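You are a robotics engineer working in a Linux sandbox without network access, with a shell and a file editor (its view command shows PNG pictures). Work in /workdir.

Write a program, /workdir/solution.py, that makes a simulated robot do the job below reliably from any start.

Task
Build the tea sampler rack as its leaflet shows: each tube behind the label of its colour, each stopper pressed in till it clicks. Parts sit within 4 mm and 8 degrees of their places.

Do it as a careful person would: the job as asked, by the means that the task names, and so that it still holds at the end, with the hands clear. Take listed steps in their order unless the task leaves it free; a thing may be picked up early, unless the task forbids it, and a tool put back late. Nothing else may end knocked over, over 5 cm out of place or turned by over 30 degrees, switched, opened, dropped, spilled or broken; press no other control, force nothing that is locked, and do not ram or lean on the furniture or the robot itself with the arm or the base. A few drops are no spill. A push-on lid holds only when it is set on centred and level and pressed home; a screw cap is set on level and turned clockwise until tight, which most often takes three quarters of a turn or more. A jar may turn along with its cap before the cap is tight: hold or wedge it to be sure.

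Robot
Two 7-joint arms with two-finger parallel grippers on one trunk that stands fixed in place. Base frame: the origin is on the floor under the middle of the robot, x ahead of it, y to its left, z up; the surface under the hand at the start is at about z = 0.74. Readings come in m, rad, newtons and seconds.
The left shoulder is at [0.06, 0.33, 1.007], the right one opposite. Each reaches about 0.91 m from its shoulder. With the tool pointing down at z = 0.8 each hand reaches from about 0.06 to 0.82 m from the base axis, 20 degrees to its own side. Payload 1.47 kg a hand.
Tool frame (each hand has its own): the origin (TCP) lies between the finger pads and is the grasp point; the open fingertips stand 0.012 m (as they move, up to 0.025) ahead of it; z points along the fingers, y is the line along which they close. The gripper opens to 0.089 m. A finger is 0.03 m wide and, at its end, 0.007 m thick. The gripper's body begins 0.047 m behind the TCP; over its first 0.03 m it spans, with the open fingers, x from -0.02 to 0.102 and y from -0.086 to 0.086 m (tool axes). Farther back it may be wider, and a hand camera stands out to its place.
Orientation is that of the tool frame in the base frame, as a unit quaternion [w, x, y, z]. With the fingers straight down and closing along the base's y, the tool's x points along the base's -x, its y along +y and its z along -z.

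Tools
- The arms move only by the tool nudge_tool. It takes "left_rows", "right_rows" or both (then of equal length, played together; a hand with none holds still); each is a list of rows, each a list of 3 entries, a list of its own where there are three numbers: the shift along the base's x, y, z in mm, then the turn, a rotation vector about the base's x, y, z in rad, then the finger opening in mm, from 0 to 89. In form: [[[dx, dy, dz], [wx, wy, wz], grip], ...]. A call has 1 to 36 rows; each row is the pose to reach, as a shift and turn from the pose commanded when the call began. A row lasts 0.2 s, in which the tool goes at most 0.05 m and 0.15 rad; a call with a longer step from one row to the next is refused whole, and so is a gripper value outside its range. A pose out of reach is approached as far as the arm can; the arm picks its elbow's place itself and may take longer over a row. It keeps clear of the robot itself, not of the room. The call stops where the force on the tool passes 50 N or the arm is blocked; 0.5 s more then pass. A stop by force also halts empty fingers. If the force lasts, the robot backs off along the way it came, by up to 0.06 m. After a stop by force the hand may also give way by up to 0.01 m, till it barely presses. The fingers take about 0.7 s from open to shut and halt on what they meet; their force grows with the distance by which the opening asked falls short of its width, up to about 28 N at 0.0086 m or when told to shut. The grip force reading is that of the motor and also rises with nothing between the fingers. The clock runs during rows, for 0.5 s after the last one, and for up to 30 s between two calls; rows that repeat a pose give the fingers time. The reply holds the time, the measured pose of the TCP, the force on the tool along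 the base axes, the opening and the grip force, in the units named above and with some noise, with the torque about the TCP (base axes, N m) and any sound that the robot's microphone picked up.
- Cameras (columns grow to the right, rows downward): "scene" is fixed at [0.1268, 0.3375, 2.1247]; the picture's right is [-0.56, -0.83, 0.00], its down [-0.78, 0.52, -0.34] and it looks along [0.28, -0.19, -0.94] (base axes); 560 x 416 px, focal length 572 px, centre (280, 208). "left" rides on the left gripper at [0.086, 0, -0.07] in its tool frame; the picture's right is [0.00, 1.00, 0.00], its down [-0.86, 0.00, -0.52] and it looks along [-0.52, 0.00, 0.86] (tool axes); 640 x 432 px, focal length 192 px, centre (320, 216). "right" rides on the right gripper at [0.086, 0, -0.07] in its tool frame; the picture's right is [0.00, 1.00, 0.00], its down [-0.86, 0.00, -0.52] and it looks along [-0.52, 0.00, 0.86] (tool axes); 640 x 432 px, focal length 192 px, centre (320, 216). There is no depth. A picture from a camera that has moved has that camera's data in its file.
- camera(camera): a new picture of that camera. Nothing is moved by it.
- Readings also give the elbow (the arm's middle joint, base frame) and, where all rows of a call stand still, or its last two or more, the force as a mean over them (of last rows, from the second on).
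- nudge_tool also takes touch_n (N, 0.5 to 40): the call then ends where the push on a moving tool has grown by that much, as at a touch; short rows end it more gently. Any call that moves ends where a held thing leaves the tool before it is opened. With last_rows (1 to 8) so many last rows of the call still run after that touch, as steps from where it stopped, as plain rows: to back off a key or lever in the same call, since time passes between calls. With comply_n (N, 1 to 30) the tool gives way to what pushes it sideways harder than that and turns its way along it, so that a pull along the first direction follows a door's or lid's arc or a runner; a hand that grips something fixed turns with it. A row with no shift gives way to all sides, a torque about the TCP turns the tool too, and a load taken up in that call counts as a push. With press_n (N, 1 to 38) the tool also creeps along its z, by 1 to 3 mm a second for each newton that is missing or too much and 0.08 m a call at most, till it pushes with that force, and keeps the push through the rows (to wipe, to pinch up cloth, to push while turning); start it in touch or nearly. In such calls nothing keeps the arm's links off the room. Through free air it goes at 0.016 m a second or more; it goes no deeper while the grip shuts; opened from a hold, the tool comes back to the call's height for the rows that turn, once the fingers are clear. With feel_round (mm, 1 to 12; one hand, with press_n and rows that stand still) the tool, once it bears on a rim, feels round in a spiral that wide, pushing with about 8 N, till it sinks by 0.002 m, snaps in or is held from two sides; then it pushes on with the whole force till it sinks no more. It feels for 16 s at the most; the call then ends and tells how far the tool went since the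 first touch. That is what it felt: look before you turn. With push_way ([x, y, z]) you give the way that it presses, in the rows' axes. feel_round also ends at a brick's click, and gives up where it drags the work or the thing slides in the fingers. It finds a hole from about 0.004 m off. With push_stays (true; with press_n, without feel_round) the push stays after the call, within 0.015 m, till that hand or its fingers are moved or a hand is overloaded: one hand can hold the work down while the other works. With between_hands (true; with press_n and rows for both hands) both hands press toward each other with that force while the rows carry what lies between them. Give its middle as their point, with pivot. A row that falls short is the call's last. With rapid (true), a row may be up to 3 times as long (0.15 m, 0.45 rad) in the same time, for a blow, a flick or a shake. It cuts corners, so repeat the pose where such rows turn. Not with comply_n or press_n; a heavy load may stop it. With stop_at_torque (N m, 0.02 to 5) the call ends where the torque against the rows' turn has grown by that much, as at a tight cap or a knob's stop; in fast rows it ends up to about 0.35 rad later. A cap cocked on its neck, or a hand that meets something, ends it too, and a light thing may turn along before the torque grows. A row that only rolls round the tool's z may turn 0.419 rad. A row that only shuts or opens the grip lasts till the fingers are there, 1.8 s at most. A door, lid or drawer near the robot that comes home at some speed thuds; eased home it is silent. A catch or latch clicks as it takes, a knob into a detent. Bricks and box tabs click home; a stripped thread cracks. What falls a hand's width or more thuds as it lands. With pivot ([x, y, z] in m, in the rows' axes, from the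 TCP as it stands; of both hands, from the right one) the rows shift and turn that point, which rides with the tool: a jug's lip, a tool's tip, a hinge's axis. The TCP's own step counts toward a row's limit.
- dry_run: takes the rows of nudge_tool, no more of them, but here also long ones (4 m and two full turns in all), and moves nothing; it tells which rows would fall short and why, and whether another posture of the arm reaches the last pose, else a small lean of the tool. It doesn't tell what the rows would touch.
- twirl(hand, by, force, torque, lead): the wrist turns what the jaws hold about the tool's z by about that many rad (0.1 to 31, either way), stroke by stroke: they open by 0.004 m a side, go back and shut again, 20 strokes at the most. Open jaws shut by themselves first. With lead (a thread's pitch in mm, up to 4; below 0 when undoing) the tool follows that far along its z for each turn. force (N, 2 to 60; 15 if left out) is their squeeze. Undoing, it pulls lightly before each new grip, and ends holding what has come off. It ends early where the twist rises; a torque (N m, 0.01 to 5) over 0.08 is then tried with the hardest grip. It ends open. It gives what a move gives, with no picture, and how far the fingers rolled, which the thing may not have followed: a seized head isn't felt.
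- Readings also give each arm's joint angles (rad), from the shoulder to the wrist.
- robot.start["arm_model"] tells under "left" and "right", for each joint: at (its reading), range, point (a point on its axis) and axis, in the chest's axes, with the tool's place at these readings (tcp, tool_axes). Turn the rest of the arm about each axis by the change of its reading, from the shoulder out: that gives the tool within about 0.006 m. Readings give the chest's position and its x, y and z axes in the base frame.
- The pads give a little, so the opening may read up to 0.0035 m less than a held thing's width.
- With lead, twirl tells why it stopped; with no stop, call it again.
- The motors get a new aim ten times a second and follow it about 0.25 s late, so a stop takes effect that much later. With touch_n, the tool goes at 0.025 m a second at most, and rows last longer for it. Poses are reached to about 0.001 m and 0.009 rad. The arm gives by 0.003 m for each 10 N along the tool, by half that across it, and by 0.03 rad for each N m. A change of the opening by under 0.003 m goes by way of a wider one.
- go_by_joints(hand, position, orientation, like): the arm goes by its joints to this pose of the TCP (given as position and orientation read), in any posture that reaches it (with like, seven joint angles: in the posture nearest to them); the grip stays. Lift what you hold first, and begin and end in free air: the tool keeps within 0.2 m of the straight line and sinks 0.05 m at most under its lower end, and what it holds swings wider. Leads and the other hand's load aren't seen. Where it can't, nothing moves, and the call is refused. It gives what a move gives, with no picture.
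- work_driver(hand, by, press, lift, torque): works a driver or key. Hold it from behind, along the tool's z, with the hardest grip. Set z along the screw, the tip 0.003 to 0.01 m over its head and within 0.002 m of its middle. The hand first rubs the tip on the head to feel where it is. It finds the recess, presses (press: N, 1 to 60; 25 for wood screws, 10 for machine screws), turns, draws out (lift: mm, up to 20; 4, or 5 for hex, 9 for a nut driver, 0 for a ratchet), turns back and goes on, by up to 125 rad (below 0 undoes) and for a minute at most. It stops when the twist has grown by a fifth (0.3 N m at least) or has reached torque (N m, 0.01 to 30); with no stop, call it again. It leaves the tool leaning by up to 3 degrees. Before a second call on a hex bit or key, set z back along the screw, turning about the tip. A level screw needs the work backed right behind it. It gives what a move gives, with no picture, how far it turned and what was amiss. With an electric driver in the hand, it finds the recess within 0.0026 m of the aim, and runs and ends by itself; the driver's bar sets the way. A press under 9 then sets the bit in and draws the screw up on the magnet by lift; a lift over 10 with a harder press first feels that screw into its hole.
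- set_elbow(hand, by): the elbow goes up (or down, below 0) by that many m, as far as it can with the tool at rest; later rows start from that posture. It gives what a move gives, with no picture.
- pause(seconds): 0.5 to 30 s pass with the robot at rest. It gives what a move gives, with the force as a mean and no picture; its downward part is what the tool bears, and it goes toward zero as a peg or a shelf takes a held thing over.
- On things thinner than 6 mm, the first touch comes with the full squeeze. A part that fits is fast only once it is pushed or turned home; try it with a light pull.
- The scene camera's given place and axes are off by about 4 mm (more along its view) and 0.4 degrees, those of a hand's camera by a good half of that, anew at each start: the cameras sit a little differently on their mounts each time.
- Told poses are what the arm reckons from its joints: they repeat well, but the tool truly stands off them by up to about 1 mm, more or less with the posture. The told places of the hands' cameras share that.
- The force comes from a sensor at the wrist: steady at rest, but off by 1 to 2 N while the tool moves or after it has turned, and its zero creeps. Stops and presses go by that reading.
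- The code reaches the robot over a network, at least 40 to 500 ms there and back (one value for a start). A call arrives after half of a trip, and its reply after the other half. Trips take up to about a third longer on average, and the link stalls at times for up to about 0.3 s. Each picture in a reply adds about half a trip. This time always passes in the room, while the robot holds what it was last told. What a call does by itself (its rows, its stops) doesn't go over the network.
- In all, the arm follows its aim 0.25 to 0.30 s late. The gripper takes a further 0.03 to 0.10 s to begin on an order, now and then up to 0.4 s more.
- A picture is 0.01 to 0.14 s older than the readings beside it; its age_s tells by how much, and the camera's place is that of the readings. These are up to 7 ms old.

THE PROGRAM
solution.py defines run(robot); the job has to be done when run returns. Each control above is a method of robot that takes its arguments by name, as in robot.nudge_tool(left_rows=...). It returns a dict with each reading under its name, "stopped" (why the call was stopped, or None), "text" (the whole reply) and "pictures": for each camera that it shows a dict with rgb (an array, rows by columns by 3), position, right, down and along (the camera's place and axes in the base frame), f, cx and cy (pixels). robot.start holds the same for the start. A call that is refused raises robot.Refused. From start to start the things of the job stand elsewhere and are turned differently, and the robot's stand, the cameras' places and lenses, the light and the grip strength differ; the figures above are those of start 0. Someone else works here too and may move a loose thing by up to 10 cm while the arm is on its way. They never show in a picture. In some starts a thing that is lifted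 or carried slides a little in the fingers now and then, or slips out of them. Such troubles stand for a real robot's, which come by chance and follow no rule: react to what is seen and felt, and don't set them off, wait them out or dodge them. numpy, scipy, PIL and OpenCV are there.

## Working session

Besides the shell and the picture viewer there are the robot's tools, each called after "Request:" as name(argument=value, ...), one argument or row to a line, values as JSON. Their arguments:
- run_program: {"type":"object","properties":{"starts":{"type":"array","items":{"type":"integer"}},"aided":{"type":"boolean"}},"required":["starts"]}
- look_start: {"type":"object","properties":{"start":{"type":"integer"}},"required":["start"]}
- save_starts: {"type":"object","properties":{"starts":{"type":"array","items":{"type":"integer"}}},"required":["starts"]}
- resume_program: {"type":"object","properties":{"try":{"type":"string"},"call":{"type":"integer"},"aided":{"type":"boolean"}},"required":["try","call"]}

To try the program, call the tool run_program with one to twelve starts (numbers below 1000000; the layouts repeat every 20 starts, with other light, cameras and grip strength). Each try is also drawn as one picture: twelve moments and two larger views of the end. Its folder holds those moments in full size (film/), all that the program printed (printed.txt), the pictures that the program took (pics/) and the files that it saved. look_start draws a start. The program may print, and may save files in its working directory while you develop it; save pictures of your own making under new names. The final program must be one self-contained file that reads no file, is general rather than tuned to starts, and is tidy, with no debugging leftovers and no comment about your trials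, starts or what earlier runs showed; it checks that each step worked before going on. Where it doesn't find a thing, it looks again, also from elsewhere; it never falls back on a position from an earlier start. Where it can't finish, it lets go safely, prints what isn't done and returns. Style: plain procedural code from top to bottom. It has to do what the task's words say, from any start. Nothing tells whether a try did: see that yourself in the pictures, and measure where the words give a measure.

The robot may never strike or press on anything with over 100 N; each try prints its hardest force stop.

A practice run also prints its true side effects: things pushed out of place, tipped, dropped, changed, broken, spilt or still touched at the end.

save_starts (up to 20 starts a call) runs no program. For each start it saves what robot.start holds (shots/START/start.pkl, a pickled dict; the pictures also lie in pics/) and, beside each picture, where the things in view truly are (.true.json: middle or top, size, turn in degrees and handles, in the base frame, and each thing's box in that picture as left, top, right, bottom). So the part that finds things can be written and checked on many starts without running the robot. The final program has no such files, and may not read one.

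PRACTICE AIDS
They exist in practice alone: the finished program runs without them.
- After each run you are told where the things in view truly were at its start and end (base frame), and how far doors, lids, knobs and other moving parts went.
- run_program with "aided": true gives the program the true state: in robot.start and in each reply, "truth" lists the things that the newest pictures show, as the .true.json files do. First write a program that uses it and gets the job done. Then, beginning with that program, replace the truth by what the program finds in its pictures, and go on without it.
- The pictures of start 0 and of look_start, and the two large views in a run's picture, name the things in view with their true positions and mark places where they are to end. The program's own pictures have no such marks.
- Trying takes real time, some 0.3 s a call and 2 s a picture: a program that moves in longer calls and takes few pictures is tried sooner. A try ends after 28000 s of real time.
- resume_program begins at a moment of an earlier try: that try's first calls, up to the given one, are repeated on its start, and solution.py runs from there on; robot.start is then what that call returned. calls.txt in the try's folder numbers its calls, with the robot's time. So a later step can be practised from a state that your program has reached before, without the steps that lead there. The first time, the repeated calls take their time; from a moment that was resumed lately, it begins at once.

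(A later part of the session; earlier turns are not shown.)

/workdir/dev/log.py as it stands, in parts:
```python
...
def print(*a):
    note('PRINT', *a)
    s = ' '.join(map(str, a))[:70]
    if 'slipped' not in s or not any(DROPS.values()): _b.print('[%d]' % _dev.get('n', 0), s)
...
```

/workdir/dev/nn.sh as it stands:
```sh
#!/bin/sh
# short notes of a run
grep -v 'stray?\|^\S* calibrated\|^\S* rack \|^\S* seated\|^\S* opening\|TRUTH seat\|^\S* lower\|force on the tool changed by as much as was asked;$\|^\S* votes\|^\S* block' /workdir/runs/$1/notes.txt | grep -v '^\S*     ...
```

Request:
run_program(
  starts=[100,101,102,103,104,105,106,107,108,109],
  aided=true,
)

```text
start 100: the program ran to its end; ended at 1352 s after 458 calls; force stops 0; side effects: none; picture: runs/015_start100/film.png
truly, at the start (base frame, m): slate rack foot middle [0.411, 0.01, 0.751], turned 65.0 degrees; rack post middle [0.35, -0.17, 0.779], turned -60.0 degrees; rack post middle [0.424, -0.317, 0.779], turned -94.0 degrees; rack rail middle [0.568, -0.015, 0.745], turned -102.0 degrees; red sample tube middle [0.511, 0.231, 0.803], turned -115.0 degrees; cream sample tube middle [0.473, 0.281, 0.803], turned -115.0 degrees; green sample tube middle [0.537, 0.285, 0.803], turned -115.0 degrees; yellow sample tube middle [0.498, 0.336, 0.803], turned -115.0 degrees; blue sample tube middle [0.562, 0.34, 0.803], turned -115.0 degrees; tube stopper middle [0.524, -0.195, 0.752], turned -99.0 degrees; tube stopper middle [0.435, -0.274, 0.752], turned -54.0 degrees; tube stopper middle [0.628, -0.283, 0.752], turned -85.0 degrees; tube stopper middle [0.454, -0.208, 0.752], turned -98.0 degrees; tube stopper middle [0.603, -0.347, 0.752], turned -106.0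 degrees; filling block middle [0.511, 0.297, 0.754], turned -115.0 degrees; leaflet middle [0.779, 0.234, 0.873], turned -94.0 degrees
truly, at the end (base frame, m): slate rack foot middle [0.411, 0.01, 0.751], turned 65.0 degrees; rack post middle [0.461, 0.117, 0.787], turned -10.0 degrees; rack post middle [0.362, -0.097, 0.787], turned -59.0 degrees; rack rail middle [0.412, 0.01, 0.817], turned -115.0 degrees; red sample tube middle [0.377, -0.066, 0.805], turned -115.0 degrees; cream sample tube middle [0.394, -0.028, 0.805], turned -115.0 degrees; green sample tube middle [0.412, 0.01, 0.805], turned -115.0 degrees; yellow sample tube middle [0.43, 0.048, 0.805], turned -106.0 degrees; blue sample tube middle [0.447, 0.087, 0.805], turned -115.0 degrees; tube stopper middle [0.412, 0.01, 0.864], turned -139.0 degrees; tube stopper middle [0.377, -0.066, 0.864], turned -94.0 degrees; tube stopper middle [0.543, -0.014, 0.752], turned -166.0 degrees; tube stopper middle [0.394, -0.028, 0.864], turned -138.0 degrees; tube stopper middle [0.43, 0.048, 0.864], turned 170.0 degrees; filling block middle [0.511, 0.297, 0.754], turned -115.0 degrees
[64] Trouble: the rail slipped out of the fingers.
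[248] Trouble: the stopper slipped out of the fingers.
[458] Not done: stopper, last check.
built 12, t=1352, real 1404 s

start 101: the program ran to its end; ended at 580 s after 276 calls; force stops 0; side effects: none; picture: runs/015_start101/film.png
truly, at the start (base frame, m): slate rack foot middle [0.275, 0.074, 0.751], turned 94.0 degrees; rack post middle [0.336, -0.245, 0.779], turned -96.0 degrees; rack post middle [0.272, -0.291, 0.779], turned -74.0 degrees; rack rail middle [0.447, -0.151, 0.745], turned -68.0 degrees; red sample tube middle [0.472, 0.156, 0.803], turned -71.0 degrees; cream sample tube middle [0.409, 0.165, 0.803], turned -71.0 degrees; green sample tube middle [0.452, 0.212, 0.803], turned -71.0 degrees; yellow sample tube middle [0.39, 0.222, 0.803], turned -71.0 degrees; blue sample tube middle [0.432, 0.269, 0.803], turned -71.0 degrees; tube stopper middle [0.339, -0.333, 0.752], turned -110.0 degrees; tube stopper middle [0.402, -0.353, 0.752], turned 72.0 degrees; tube stopper middle [0.319, -0.448, 0.752], turned 97.0 degrees; tube stopper middle [0.499, -0.351, 0.752], turned -84.0 degrees; tube stopper middle [0.371, -0.473, 0.752], turned -82.0 degrees; filling block middle [0.426, 0.203, 0.754], turned -71.0 degrees; leaflet middle [0.678, 0.176, 0.873], turned -99.0 degrees
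truly, at the end (base frame, m): slate rack foot middle [0.275, 0.074, 0.751], turned 94.0 degrees; rack post middle [0.285, -0.043, 0.787], turned -62.0 degrees; rack post middle [0.266, 0.192, 0.787], turned 20.0 degrees; rack rail middle [0.276, 0.075, 0.817], turned -86.0 degrees; red sample tube middle [0.282, -0.009, 0.805], turned -86.0 degrees; cream sample tube middle [0.279, 0.032, 0.805], turned -86.0 degrees; green sample tube middle [0.276, 0.075, 0.805], turned -85.0 degrees; yellow sample tube middle [0.273, 0.116, 0.805], turned -85.0 degrees; blue sample tube middle [0.269, 0.158, 0.805], turned -85.0 degrees; tube stopper middle [0.276, 0.075, 0.864], turned -106.0 degrees; tube stopper middle [0.282, -0.009, 0.864], turned 77.0 degrees; tube stopper middle [0.279, 0.032, 0.864], turned 102.0 degrees; tube stopper middle [0.269, 0.158, 0.864], turned -140.0 degrees; tube stopper middle [0.273, 0.116, 0.864], turned -75.0 degrees; filling block middle [0.426, 0.203, 0.754], turned -71.0 degrees; mini tea cake middle [0.4, 0.69, 0.75], turned -75.0 degrees
[178] Trouble: the stopper is not where it was.
[276] The rack is built.
built 13, t=580, real 696 s

start 102: the program ran to its end; ended at 454 s after 230 calls; force stops 0; side effects: none; picture: runs/015_start102/film.png
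truly, at the start (base frame, m): slate rack foot middle [0.352, -0.031, 0.751], turned 128.0 degrees; rack post middle [0.388, -0.216, 0.779], turned -82.0 degrees; rack post middle [0.307, -0.33, 0.779], turned -117.0 degrees; rack rail middle [0.532, -0.119, 0.745], turned -92.0 degrees; red sample tube middle [0.453, 0.224, 0.803], turned -78.0 degrees; cream sample tube middle [0.392, 0.242, 0.803], turned -78.0 degrees; green sample tube middle [0.441, 0.283, 0.803], turned -78.0 degrees; yellow sample tube middle [0.38, 0.3, 0.803], turned -78.0 degrees; blue sample tube middle [0.428, 0.341, 0.803], turned -78.0 degrees; tube stopper middle [0.367, -0.266, 0.752], turned -78.0 degrees; tube stopper middle [0.446, -0.227, 0.752], turned -105.0 degrees; tube stopper middle [0.413, -0.44, 0.752], turned 156.0 degrees; tube stopper middle [0.439, -0.313, 0.752], turned -115.0 degrees; tube stopper middle [0.478, -0.401, 0.752], turned -54.0 degrees; filling block middle [0.413, 0.277, 0.754], turned -78.0 degrees; leaflet middle [0.709, 0.203, 0.873], turned -94.0 degrees
truly, at the end (base frame, m): slate rack foot middle [0.352, -0.031, 0.751], turned 128.0 degrees; rack post middle [0.281, 0.063, 0.787], turned 175.0 degrees; rack rail middle [0.352, -0.031, 0.817], turned -52.0 degrees; cream sample tube middle [0.378, -0.064, 0.805], turned -52.0 degrees; green sample tube middle [0.352, -0.031, 0.805], turned -52.0 degrees; yellow sample tube middle [0.326, 0.002, 0.805], turned -53.0 degrees; blue sample tube middle [0.301, 0.036, 0.805], turned -52.0 degrees; tube stopper middle [0.301, 0.036, 0.864], turned -17.0 degrees; filling block middle [0.413, 0.277, 0.754], turned -78.0 degrees; leaflet middle [0.681, -0.27, 0.873], turned 90.0 degrees; mini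 tea cake middle [0.4, 0.74, 0.75], turned -75.0 degrees
[230] The rack is built.
built 13, t=454, real 528 s

start 103: the program ran to its end; ended at 487 s after 247 calls; force stops 0; side effects: none; picture: runs/015_start103/film.png
truly, at the start (base frame, m): slate rack foot middle [0.387, 0.004, 0.751], turned -108.0 degrees; rack post middle [0.295, -0.212, 0.779], turned -74.0 degrees; rack post middle [0.394, -0.172, 0.779], turned -59.0 degrees; rack rail middle [0.529, -0.029, 0.745], turned -88.0 degrees; red sample tube middle [0.538, 0.246, 0.803], turned -88.0 degrees; cream sample tube middle [0.482, 0.274, 0.803], turned -88.0 degrees; green sample tube middle [0.537, 0.305, 0.803], turned -88.0 degrees; yellow sample tube middle [0.48, 0.334, 0.803], turned -88.0 degrees; blue sample tube middle [0.535, 0.365, 0.803], turned -88.0 degrees; tube stopper middle [0.399, -0.224, 0.752], turned -57.0 degrees; tube stopper middle [0.464, -0.178, 0.752], turned -69.0 degrees; tube stopper middle [0.542, -0.288, 0.752], turned -121.0 degrees; tube stopper middle [0.34, -0.299, 0.752], turned -103.0 degrees; tube stopper middle [0.402, -0.301, 0.752], turned -152.0 degrees; leaflet middle [0.681, -0.22, 0.873], turned 90.0 degrees; filling block middle [0.509, 0.305, 0.754], turned -88.0 degrees
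truly, at the end (base frame, m): slate rack foot middle [0.387, 0.004, 0.751], turned -108.0 degrees; rack post middle [0.351, -0.109, 0.787], turned -61.0 degrees; rack rail middle [0.387, 0.003, 0.817], turned -108.0 degrees; red sample tube middle [0.413, 0.084, 0.805], turned -109.0 degrees; cream sample tube middle [0.4, 0.044, 0.805], turned -108.0 degrees; green sample tube middle [0.387, 0.004, 0.805], turned -110.0 degrees; yellow sample tube middle [0.374, -0.036, 0.805], turned -110.0 degrees; blue sample tube middle [0.361, -0.076, 0.805], turned -111.0 degrees; tube stopper middle [0.4, 0.044, 0.864], turned -74.0 degrees; tube stopper middle [0.374, -0.036, 0.864], turned -120.0 degrees; tube stopper middle [0.36, -0.077, 0.867], turned 148.0 degrees; tube stopper middle [0.387, 0.004, 0.864], turned -141.0 degrees; tube stopper middle [0.413, 0.084, 0.864], turned -171.0 degrees; filling block middle [0.509, 0.305, 0.754], turned -88.0 degrees
[247] The rack is built.
built 13, t=487, real 590 s

start 104: the program ran to its end; ended at 458 s after 233 calls; force stops 0; side effects: none; picture: runs/015_start104/film.png
truly, at the start (base frame, m): slate rack foot middle [0.459, -0.027, 0.751], turned 108.0 degrees; rack post middle [0.385, -0.218, 0.779], turned -98.0 degrees; rack post middle [0.395, -0.296, 0.779], turned -111.0 degrees; rack rail middle [0.61, -0.025, 0.745], turned -81.0 degrees; red sample tube middle [0.438, 0.196, 0.803], turned -96.0 degrees; cream sample tube middle [0.385, 0.232, 0.803], turned -96.0 degrees; green sample tube middle [0.444, 0.256, 0.803], turned -96.0 degrees; yellow sample tube middle [0.392, 0.291, 0.803], turned -96.0 degrees; blue sample tube middle [0.451, 0.315, 0.803], turned -96.0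 degrees; tube stopper middle [0.475, -0.263, 0.752], turned -179.0 degrees; tube stopper middle [0.45, -0.328, 0.752], turned -114.0 degrees; tube stopper middle [0.52, -0.282, 0.752], turned -84.0 degrees; tube stopper middle [0.592, -0.31, 0.752], turned -88.0 degrees; tube stopper middle [0.613, -0.356, 0.752], turned -92.0 degrees; leaflet middle [0.781, -0.27, 0.873], turned 90.0 degrees; filling block middle [0.416, 0.259, 0.754], turned -96.0 degrees
truly, at the end (base frame, m): slate rack foot middle [0.459, -0.027, 0.751], turned 108.0 degrees; rack rail middle [0.46, -0.027, 0.817], turned -72.0 degrees; red sample tube middle [0.485, -0.107, 0.805], turned -73.0 degrees; cream sample tube middle [0.472, -0.067, 0.805], turned -72.0 degrees; green sample tube middle [0.46, -0.027, 0.805], turned -79.0 degrees; yellow sample tube middle [0.447, 0.013, 0.805], turned -73.0 degrees; blue sample tube middle [0.434, 0.053, 0.805], turned -72.0 degrees; tube stopper middle [0.472, -0.067, 0.864], turned 154.0 degrees; tube stopper middle [0.485, -0.107, 0.864], turned -96.0 degrees; tube stopper middle [0.46, -0.027, 0.864], turned -83.0 degrees; tube stopper middle [0.447, 0.013, 0.864], turned -70.0 degrees; tube stopper middle [0.434, 0.053, 0.864], turned -134.0 degrees; filling block middle [0.416, 0.259, 0.754], turned -96.0 degrees
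[233] The rack is built.
built 13, t=458, real 547 s

start 105: the program ran to its end; ended at 507 s after 235 calls; force stops 0; side effects: none; picture: runs/015_start105/film.png
truly, at the start (base frame, m): slate rack foot middle [0.391, 0.013, 0.751], turned 124.0 degrees; rack post middle [0.37, -0.167, 0.779], turned -92.0 degrees; rack post middle [0.283, -0.231, 0.779], turned -66.0 degrees; rack rail middle [0.535, 0.304, 0.745], turned 87.0 degrees; red sample tube middle [0.44, 0.271, 0.803], turned -56.0 degrees; cream sample tube middle [0.377, 0.265, 0.803], turned -56.0 degrees; green sample tube middle [0.407, 0.321, 0.803], turned -56.0 degrees; yellow sample tube middle [0.343, 0.315, 0.803], turned -56.0 degrees; blue sample tube middle [0.373, 0.371, 0.803], turned -56.0 degrees; tube stopper middle [0.555, -0.146, 0.752], turned -69.0 degrees; tube stopper middle [0.373, -0.257, 0.752], turned -113.0 degrees; tube stopper middle [0.547, -0.329, 0.752], turned -98.0 degrees; tube stopper middle [0.482, -0.181, 0.752], turned -94.0 degrees; tube stopper middle [0.54, -0.203, 0.752], turned -95.0 degrees; filling block middle [0.383, 0.305, 0.754], turned -56.0 degrees; leaflet middle [0.729, 0.28, 0.873], turned -92.0 degrees
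truly, at the end (base frame, m): slate rack foot middle [0.391, 0.013, 0.751], turned 124.0 degrees; rack post middle [0.457, -0.084, 0.787], turned -88.0 degrees; rack post middle [0.325, 0.111, 0.787], turned -168.0 degrees; rack rail middle [0.391, 0.013, 0.817], turned 124.0 degrees; red sample tube middle [0.438, -0.056, 0.805], turned -56.0 degrees; cream sample tube middle [0.415, -0.021, 0.805], turned -56.0 degrees; green sample tube middle [0.391, 0.013, 0.805], turned -56.0 degrees; yellow sample tube middle [0.368, 0.048, 0.805], turned -56.0 degrees; blue sample tube middle [0.344, 0.084, 0.805], turned -48.0 degrees; tube stopper middle [0.344, 0.084, 0.864], turned -109.0 degrees; tube stopper middle [0.438, -0.056, 0.864], turned -93.0 degrees; tube stopper middle [0.368, 0.048, 0.864], turned -138.0 degrees; tube stopper middle [0.415, -0.021, 0.864], turned -105.0 degrees; tube stopper middle [0.391, 0.013, 0.864], turned -135.0 degrees; filling block middle [0.383, 0.305, 0.754], turned -56.0 degrees
[235] The rack is built.
built 13, t=507, real 593 s

start 106: the program ran to its end; ended at 530 s after 233 calls; force stops 0; side effects: none; picture: runs/015_start106/film.png
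truly, at the start (base frame, m): slate rack foot middle [0.37, -0.037, 0.751], turned -103.0 degrees; rack post middle [0.347, -0.227, 0.779], turned -113.0 degrees; rack post middle [0.256, -0.229, 0.779], turned -52.0 degrees; rack rail middle [0.525, -0.002, 0.745], turned 99.0 degrees; red sample tube middle [0.335, 0.223, 0.803], turned -74.0 degrees; cream sample tube middle [0.273, 0.236, 0.803], turned -74.0 degrees; green sample tube middle [0.318, 0.281, 0.803], turned -74.0 degrees; yellow sample tube middle [0.256, 0.294, 0.803], turned -74.0 degrees; blue sample tube middle [0.301, 0.338, 0.803], turned -74.0 degrees; tube stopper middle [0.393, -0.233, 0.752], turned -105.0 degrees; tube stopper middle [0.387, -0.28, 0.752], turned -92.0 degrees; tube stopper middle [0.331, -0.378, 0.752], turned -137.0 degrees; tube stopper middle [0.531, -0.277, 0.752], turned -85.0 degrees; tube stopper middle [0.533, -0.223, 0.752], turned -75.0 degrees; leaflet middle [0.681, -0.22, 0.873], turned 90.0 degrees; leaflet middle [0.681, 0.26, 0.873], turned -89.0 degrees
truly, at the end (base frame, m): slate rack foot middle [0.37, -0.037, 0.751], turned -103.0 degrees; rack post middle [0.396, 0.078, 0.787], turned -67.0 degrees; rack post middle [0.343, -0.152, 0.787], turned -50.0 degrees; rack rail middle [0.37, -0.038, 0.817], turned 77.0 degrees; red sample tube middle [0.389, 0.045, 0.805], turned -103.0 degrees; cream sample tube middle [0.379, 0.004, 0.805], turned -103.0 degrees; green sample tube middle [0.37, -0.037, 0.805], turned -103.0 degrees; yellow sample tube middle [0.36, -0.078, 0.805], turned -103.0 degrees; blue sample tube middle [0.351, -0.119, 0.805], turned -103.0 degrees; tube stopper middle [0.389, 0.045, 0.864], turned 60.0 degrees; tube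 stopper middle [0.379, 0.004, 0.864], turned -120.0 degrees; tube stopper middle [0.37, -0.037, 0.864], turned -151.0 degrees; tube stopper middle [0.36, -0.078, 0.864], turned -142.0 degrees; tube stopper middle [0.351, -0.119, 0.864], turned -162.0 degrees; filling block middle [0.291, 0.273, 0.754], turned -74.0 degrees; leaflet middle [0.681, 0.26, 0.873], turned -89.0 degrees
[233] The rack is built.
built 13, t=530, real 601 s

start 107: the program ran to its end; ended at 453 s after 241 calls; force stops 0; side effects: none; picture: runs/015_start107/film.png
truly, at the start (base frame, m): slate rack foot middle [0.343, -0.094, 0.751], turned -86.0 degrees; rack post middle [0.255, -0.279, 0.779], turned -126.0 degrees; rack post middle [0.244, -0.342, 0.779], turned -71.0 degrees; rack rail middle [0.525, -0.138, 0.745], turned 83.0 degrees; red sample tube middle [0.494, 0.048, 0.803], turned -115.0 degrees; cream sample tube middle [0.456, 0.099, 0.803], turned -115.0 degrees; green sample tube middle [0.519, 0.102, 0.803], turned -115.0 degrees; yellow sample tube middle [0.481, 0.153, 0.803], turned -115.0 degrees; blue sample tube middle [0.545, 0.157, 0.803], turned -115.0 degrees; tube stopper middle [0.302, -0.291, 0.752], turned 6.0 degrees; tube stopper middle [0.521, -0.344, 0.752], turned -95.0 degrees; tube stopper middle [0.321, -0.339, 0.752], turned -93.0 degrees; tube stopper middle [0.452, -0.316, 0.752], turned -111.0 degrees; tube stopper middle [0.397, -0.325, 0.752], turned -127.0 degrees; leaflet middle [0.681, -0.27, 0.873], turned 90.0 degrees; filling block middle [0.494, 0.114, 0.754], turned -115.0 degrees
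truly, at the end (base frame, m): slate rack foot middle [0.343, -0.094, 0.751], turned -86.0 degrees; rack post middle [0.351, -0.212, 0.787], turned -53.0 degrees; rack rail middle [0.343, -0.093, 0.817], turned 94.0 degrees; red sample tube middle [0.338, -0.01, 0.805], turned -86.0 degrees; cream sample tube middle [0.34, -0.052, 0.805], turned -86.0 degrees; green sample tube middle [0.343, -0.094, 0.805], turned -76.0 degrees; yellow sample tube middle [0.346, -0.136, 0.805], turned -86.0 degrees; blue sample tube middle [0.349, -0.178, 0.805], turned -87.0 degrees; tube stopper middle [0.346, -0.136, 0.864], turned -6.0 degrees; tube stopper middle [0.349, -0.178, 0.864], turned -92.0 degrees; tube stopper middle [0.343, -0.094, 0.864], turned -104.0 degrees; leaflet middle [0.681, -0.27, 0.873], turned 90.0 degrees
[241] The rack is built.
built 13, t=453, real 563 s

start 108: the program ran to its end; ended at 532 s after 236 calls; force stops 0; side effects: none; picture: runs/015_start108/film.png
truly, at the start (base frame, m): slate rack foot middle [0.454, -0.099, 0.751], turned -104.0 degrees; rack post middle [0.342, -0.322, 0.779], turned -93.0 degrees; rack post middle [0.45, -0.304, 0.779], turned -113.0 degrees; rack rail middle [0.28, -0.16, 0.745], turned 92.0 degrees; red sample tube middle [0.39, 0.135, 0.803], turned -113.0 degrees; cream sample tube middle [0.35, 0.184, 0.803], turned -113.0 degrees; green sample tube middle [0.414, 0.19, 0.803], turned -113.0 degrees; yellow sample tube middle [0.374, 0.24, 0.803], turned -113.0 degrees; blue sample tube middle [0.437, 0.246, 0.803], turned -113.0 degrees; tube stopper middle [0.404, -0.283, 0.752], turned 49.0 degrees; tube stopper middle [0.29, -0.34, 0.752], turned -117.0 degrees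; tube stopper middle [0.359, -0.376, 0.752], turned -97.0 degrees; tube stopper middle [0.412, -0.4, 0.752], turned -83.0 degrees; tube stopper middle [0.516, -0.322, 0.752], turned -94.0 degrees; leaflet middle [0.681, -0.32, 0.873], turned 90.0 degrees; filling block middle [0.388, 0.201, 0.754], turned -113.0 degrees
truly, at the end (base frame, m): slate rack foot middle [0.452, -0.1, 0.751], turned -104.0 degrees; rack post middle [0.423, -0.215, 0.787], turned -77.0 degrees; rack post middle [0.482, 0.014, 0.787], turned -7.0 degrees; rack rail middle [0.453, -0.1, 0.817], turned 76.0 degrees; red sample tube middle [0.474, -0.019, 0.805], turned -104.0 degrees; cream sample tube middle [0.463, -0.06, 0.805], turned -105.0 degrees; green sample tube middle [0.453, -0.1, 0.805], turned -105.0 degrees; yellow sample tube middle [0.442, -0.141, 0.805], turned -103.0 degrees; blue sample tube middle [0.432, -0.182, 0.805], turned -104.0 degrees; tube stopper middle [0.442, -0.141, 0.864], turned -145.0 degrees; tube stopper middle [0.453, -0.1, 0.864], turned -132.0 degrees; tube stopper middle [0.463, -0.06, 0.864], turned -112.0 degrees; tube stopper middle [0.474, -0.019, 0.864], turned -23.0 degrees; tube stopper middle [0.432, -0.182, 0.864], turned 176.0 degrees; filling block middle [0.388, 0.201, 0.754], turned -113.0 degrees; leaflet middle [0.681, -0.32, 0.873], turned 90.0 degrees
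[236] The rack is built.
built 13, t=532, real 615 s

start 109: the program ran to its end; ended at 522 s after 234 calls; force stops 0; side effects: none; picture: runs/015_start109/film.png
truly, at the start (base frame, m): slate rack foot middle [0.502, 0.043, 0.751], turned 55.0 degrees; rack post middle [0.519, -0.126, 0.779], turned -104.0 degrees; rack post middle [0.496, -0.219, 0.779], turned -84.0 degrees; rack rail middle [0.657, 0.111, 0.745], turned -91.0 degrees; red sample tube middle [0.456, 0.289, 0.803], turned -125.0 degrees; cream sample tube middle [0.427, 0.345, 0.803], turned -125.0 degrees; green sample tube middle [0.491, 0.338, 0.803], turned -125.0 degrees; yellow sample tube middle [0.462, 0.395, 0.803], turned -125.0 degrees; blue sample tube middle [0.525, 0.388, 0.803], turned -125.0 degrees; tube stopper middle [0.691, -0.072, 0.752], turned -126.0 degrees; tube stopper middle [0.551, -0.179, 0.752], turned -72.0 degrees; tube stopper middle [0.446, -0.271, 0.752], turned 177.0 degrees; tube stopper middle [0.677, -0.139, 0.752], turned -56.0 degrees; tube stopper middle [0.644, -0.247, 0.752], turned -100.0 degrees; filling block middle [0.468, 0.354, 0.754], turned -125.0 degrees; leaflet middle [0.809, 0.401, 0.873], turned -92.0 degrees
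truly, at the end (base frame, m): slate rack foot middle [0.502, 0.043, 0.751], turned 55.0 degrees; rack post middle [0.57, 0.141, 0.787], turned -64.0 degrees; rack post middle [0.435, -0.054, 0.787], turned -59.0 degrees; rack rail middle [0.503, 0.044, 0.817], turned -125.0 degrees; red sample tube middle [0.455, -0.026, 0.805], turned -126.0 degrees; cream sample tube middle [0.479, 0.008, 0.805], turned -125.0 degrees; green sample tube middle [0.503, 0.043, 0.805], turned -125.0 degrees; yellow sample tube middle [0.527, 0.078, 0.805], turned -125.0 degrees; blue sample tube middle [0.55, 0.112, 0.805], turned -125.0 degrees; tube stopper middle [0.55, 0.112, 0.864], turned 125.0 degrees; tube stopper middle [0.479, 0.008, 0.864], turned -122.0 degrees; tube stopper middle [0.455, -0.026, 0.864], turned 127.0 degrees; tube stopper middle [0.527, 0.078, 0.864], turned -166.0 degrees; tube stopper middle [0.503, 0.043, 0.864], turned -150.0 degrees; filling block middle [0.468, 0.354, 0.754], turned -125.0 degrees
[234] The rack is built.
built 13, t=522, real 589 s
```

View /workdir/runs/015_start102/film.png

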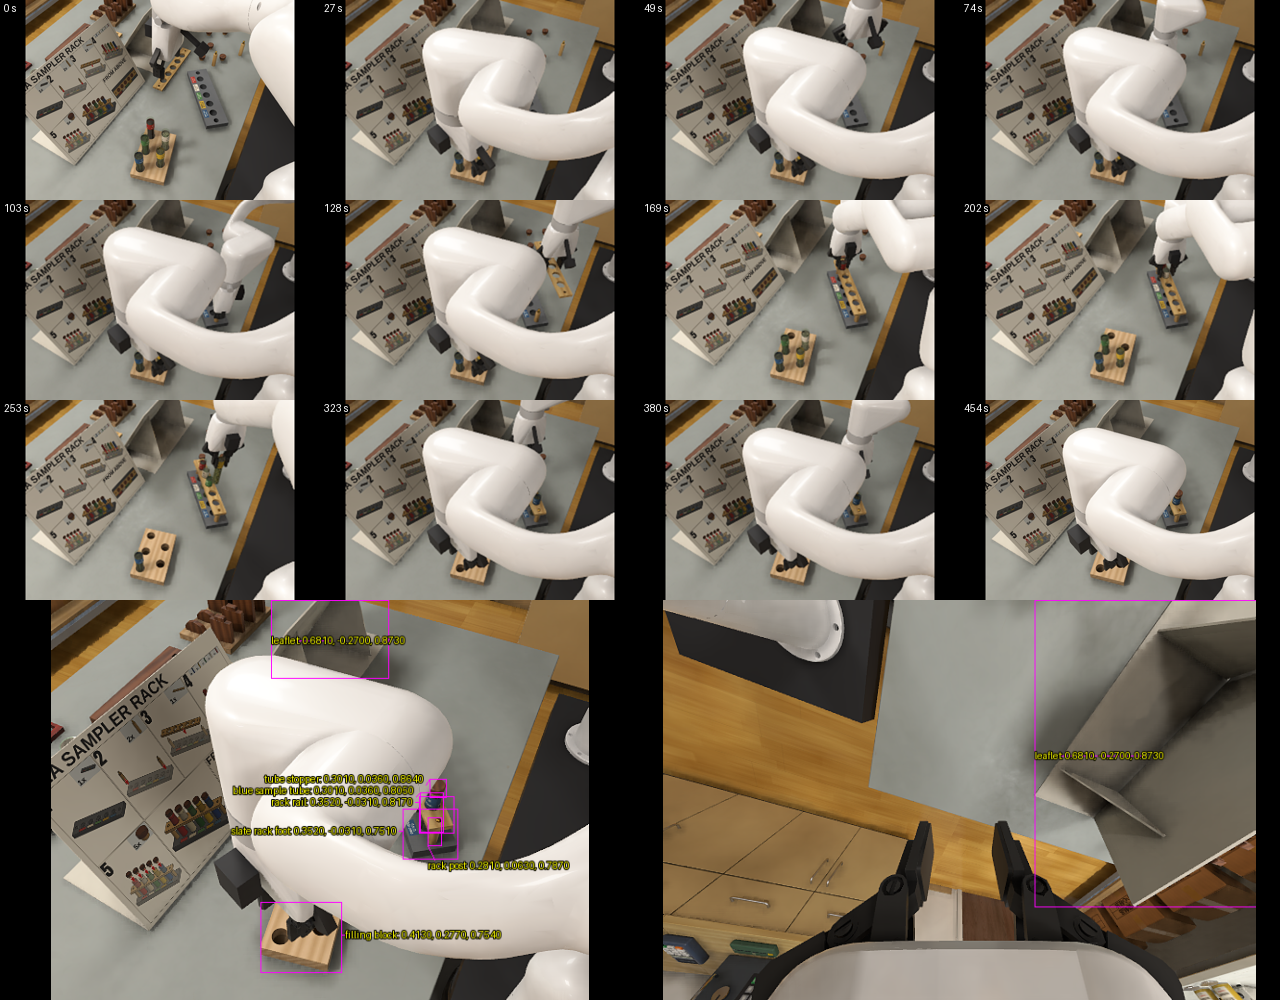

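```bash
cd /workdir/dev; tail -42 ../runs/015_start103/notes.txt | cut -c1-150; ./nn.sh 015_start100 150 | sed -n '/^\[248\]/,$p' | head -50
```

```text
[205] stopper  [ 0.4 -0.3] agree 0.84 of 57 score 0.77
[206] opening 0.0277
[210] TRUTH held stopper [0.5 0.1 1.7] tilt 1 thought 0
[210] rack rail [-0.2  0.2] 0.11 deg agree 0.96 of 24 1
[210] place stopper right turn 2.62 cost 0.87 [0.607, -0.047, 0.145, 2.267, 0.003, 0.925, -0.515]
[211] lower [ 0.1  0.2 -0.2] sag [ 0.4 -0.5] [-0.2, 0.4, -0.2] False None
[212]    t=421.4 heard=None stopped=stopped in row 5 (right hand): the force on the tool changed by as much as was a
[212] lower [ 0.7  1.3 14.7] sag [ 0.1 -0.4] [0.0, 0.1, 1.0] True None
[213] lean [0.3, 0.4, 6.6] [0.3785, -0.033, 0.8961]
[214]    t=424.7 heard=None stopped=stopped in row 6 (right hand): the force on the tool changed by as much as was a
[214] lower [ 2.5  1.7 12.8] sag [-1.4 -1.7] [-0.4, -0.1, 0.5] True None
[215] lean [-0.2, -0.3, 5.9] [0.3816, -0.0302, 0.894]
[216] lower [1.1 0.5 5.1] sag [-1.5 -1.6] [-0.7, -1.4, 8.8] False None
[217] lean [-0.6, -0.9, 11.4] [0.3838, -0.029, 0.8845]
[218]    t=431.4 heard=snap stopped=None
[220] TRUTH seat stopper [-3.  -1.2 -0.5] tilt 0 thought 0
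[220] seated stopper [-1.9 -2.1 -0.9] score 0.93
[220] == stopper (0.084, 0.0) t=433
[223] stopper  [-0.5  2.7] agree 0.98 of 61 score 0.98
[223] pick stopper right turn 0.34 lean 0.00 cost 2.17 [0.243, 0.288, -0.168, 2.159, 0.089, 0.709, -2.861]
[225] stopper  [0.2 0.2] agree 0.93 of 57 score 0.84
[226] opening 0.0277
[230] TRUTH held stopper [ 1.8 -0.4  0.5] tilt 0 thought 1
[230] rack rail [-0.7  0.3] -0.24 deg agree 0.92 of 24 1
[230] place stopper right turn 2.58 cost 0.79 [0.606, -0.185, 0.086, 2.416, 0.03, 0.888, -0.59]
[231] lower [ 0.2  0.7 -0.6] sag [-0.5 -0.1] [0.1, 0.2, -0.2] False None
[232]    t=458.1 heard=None stopped=stopped in row 6 (right hand): the force on the tool changed by as much as was a
[232] lower [ 0.9  1.3 12.4] sag [-0.4 -0.8] [0.4, 0.1, 1.3] True None
[233] lean [-0.3, 0.3, 6.5] [0.3648, -0.0736, 0.8946]
[234]    t=461.6 heard=None stopped=stopped in row 5 (right hand): the force on the tool changed by as much as was a
[234] lower [ 3.9  3.  10.5] sag [-2.3 -1.5] [-0.2, -0.1, 1.2] True None
[235] lean [0.3, -0.1, 5.4] [0.369, -0.07, 0.8919]
[236] lower [ 0.6 -0.1  3.5] sag [-1.8 -1.7] [-0.8, -1.5, 7.0] False None
[239] TRUTH seat stopper [-3.4 -2.5  2.5] tilt 11 thought 0
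[239] seated stopper [-2.1 -2.7  3.8] score 0.91
[246] rack rail [-2.  -3.1] -0.10 deg agree 0.73 of 200 1
[246] seated stopper [-1.2 -1.6  2.1] score 0.89
[246] seated stopper [0.5 0.8 0.8] score 0.90
[246] seated stopper [0.4 1.3 0.6] score 0.86
[246] seated stopper [ 0.8  2.1 -0.8] score 0.79
[246] seated stopper [ 1.7  2.2 -1.9] score 0.92
[247] PRINT The rack is built.
[248]    t=588.8 heard=None stopped=stopped in row 21 (right hand): the held thing left the tool; the commanded pose
[248] PRINT Trouble: the stopper slipped out of the fingers.
[265] survey  [('stop', None, [0.505, -0.044], 0.77, 'S')]
[272] TRUTH [('stopper', [0.506, -0.045, 0.752], 180)]
[272] brush right [0.97 0.26 0.  ] [ 0.507 -0.045  0.783] yaw -2.88 lean 0.00 cost 0.51
[285] TRUTH [('stopper', [0.521, -0.04, 0.752], 180)]
[285] brush left [0.87 0.5  0.  ] [ 0.523 -0.04   0.783] yaw 0.52 lean 0.00 cost 0.49
[299] TRUTH [('stopper', [0.534, -0.035, 0.752], 180)]
[299] brush left [0.26 0.97 0.  ] [ 0.535 -0.034  0.783] yaw 1.31 lean 0.00 cost 0.51
[314] TRUTH [('stopper', [0.54, -0.02, 0.752], 180)]
[314] brush left [-0.26 -0.97  0.  ] [ 0.541 -0.019  0.783] yaw 1.31 lean 0.00 cost 0.50
[329] TRUTH [('stopper', [0.537, -0.033, 0.752], 180)]
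[329] brush left [0.26 0.97 0.  ] [ 0.538 -0.032  0.783] yaw 1.31 lean 0.00 cost 0.51
[344] TRUTH [('stopper', [0.542, -0.018, 0.752], 180)]
[344] brush left [-0.5  -0.87  0.  ] [ 0.544 -0.018  0.783] yaw 1.05 lean 0.00 cost 0.49
[359] TRUTH [('stopper', [0.537, -0.031, 0.752], 180)]
[359] brush left [0.26 0.97 0.  ] [ 0.539 -0.03   0.783] yaw 1.31 lean 0.00 cost 0.51
[374] TRUTH [('stopper', [0.543, -0.017, 0.752], 180)]
[374] brush left [-0.5  -0.87  0.  ] [ 0.545 -0.016  0.783] yaw 1.05 lean 0.00 cost 0.49
[389] TRUTH [('stopper', [0.537, -0.03, 0.752], 180)]
[389] brush left [0.26 0.97 0.  ] [ 0.539 -0.03   0.783] yaw 1.31 lean 0.00 cost 0.51
[404] TRUTH [('stopper', [0.543, -0.017, 0.752], 180)]
[404] brush left [-0.5  -0.87  0.  ] [ 0.545 -0.016  0.783] yaw 1.05 lean 0.00 cost 0.49
[419] TRUTH [('stopper', [0.538, -0.029, 0.752], 180)]
[419] brush left [0.26 0.97 0.  ] [ 0.539 -0.028  0.783] yaw 1.31 lean 0.00 cost 0.50
[434] TRUTH [('stopper', [0.543, -0.015, 0.752], 180)]
[434] brush left [-0.5  -0.87  0.  ] [ 0.545 -0.015  0.783] yaw 1.05 lean 0.00 cost 0.49
[449] TRUTH [('stopper', [0.538, -0.027, 0.752], 180)]
[449] brush left [0.26 0.97 0.  ] [ 0.54  -0.026  0.783] yaw 1.31 lean 0.00 cost 0.50
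[458] PRINT Not done: stopper, last check.
```

```bash
cd /workdir/dev; python3 - <<'E'
import re,glob
from collections import Counter
C=Counter()
for f in sorted(glob.glob('../runs/015_*/notes.txt')):
    t=open(f).read()
    for m in re.finditer(r'\] place (\w+).*?(?=\] ==|\] PRINT|\Z)',t,re.S):
        s=m.group(0); leans=[float(x) for x in re.findall(r'lean \[[^,]*, [^,]*, ([-0-9.]+)\]',s)]
        C[m.group(1),'rim' if any(l>3 for l in leans) else 'false' if leans else 'free','feel' if 'feel' in s else '', 'snap' if 'snap' in s else '']+=1
for k in sorted(C): print(k,C[k])
E
grep -h -A3 '\] feel' ../runs/015_*/notes.txt | grep 'feel\|TRUTH' | cut -c1-130; grep -h 'TRUTH held stopper' ../runs/015_*/notes.txt | sed 's/.*stopper \[\(.*\)\] tilt.*/\1/' | python3 -c "
import sys,numpy as np
a=np.array([[float(x) for x in l.split()] for l in sys.stdin]); print(len(a),a.mean(0),a.std(0),abs(a).max(0))"
```

```text
('post', 'false', '', '') 5
('post', 'free', '', '') 10
('post', 'rim', 'feel', '') 5
('rail', 'free', '', '') 10
('stopper', 'false', '', 'snap') 1
('stopper', 'free', '', 'snap') 46
('stopper', 'rim', '', '') 1
('stopper', 'rim', '', 'snap') 1
('tube', 'false', '', '') 14
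('tube', 'free', '', '') 34
('tube', 'rim', 'feel', '') 2
[154] feel it sank and bears again, or is held from two sides None [[-0.0003, 0.0005, -0.0121]]
[157] TRUTH seat tube [-1.8  0.9 -0.5] tilt 0 thought 0
[55] feel  it sank and bears again, or is held from two side None [[0.0001, -0.0015, -0.014]]
[58] TRUTH seat post [-1.5 -0.   0. ] tilt 0 thought 0
[55] feel  it sank and bears again, or is held from two side None [[-0.0058, 0.0002, -0.0139]]
[58] TRUTH seat post [-1.9  1.2  0. ] tilt 0 thought 0
[54] feel  it sank and bears again, or is held from two side None [[-0.0003, -0.0014, -0.0131]]
[57] TRUTH seat post [-0.5 -0.9  0. ] tilt 0 thought 0
[39] feel  it sank and bears again, or is held from two side None [[-0.0019, -0.0005, -0.0132]]
[42] TRUTH seat post [-0.4 -0.4  0. ] tilt 0 thought 0
[56] feel  None [[-0.0041, -0.0018, -0.001]]
[59] TRUTH seat post [-2.9 -2.3  0. ] tilt 0 thought 0
[104] feel it sank and bears again, or is held from two sides None [[-0.001, -0.0004, -0.0119]]
[107] TRUTH seat tube [-0.2 -0.4 -0.5] tilt 0 thought 0
49 [ 0.51428571 -0.09795918  0.28571429] [0.79385394 0.43494771 0.43612393] [2.  1.3 1.7]
```

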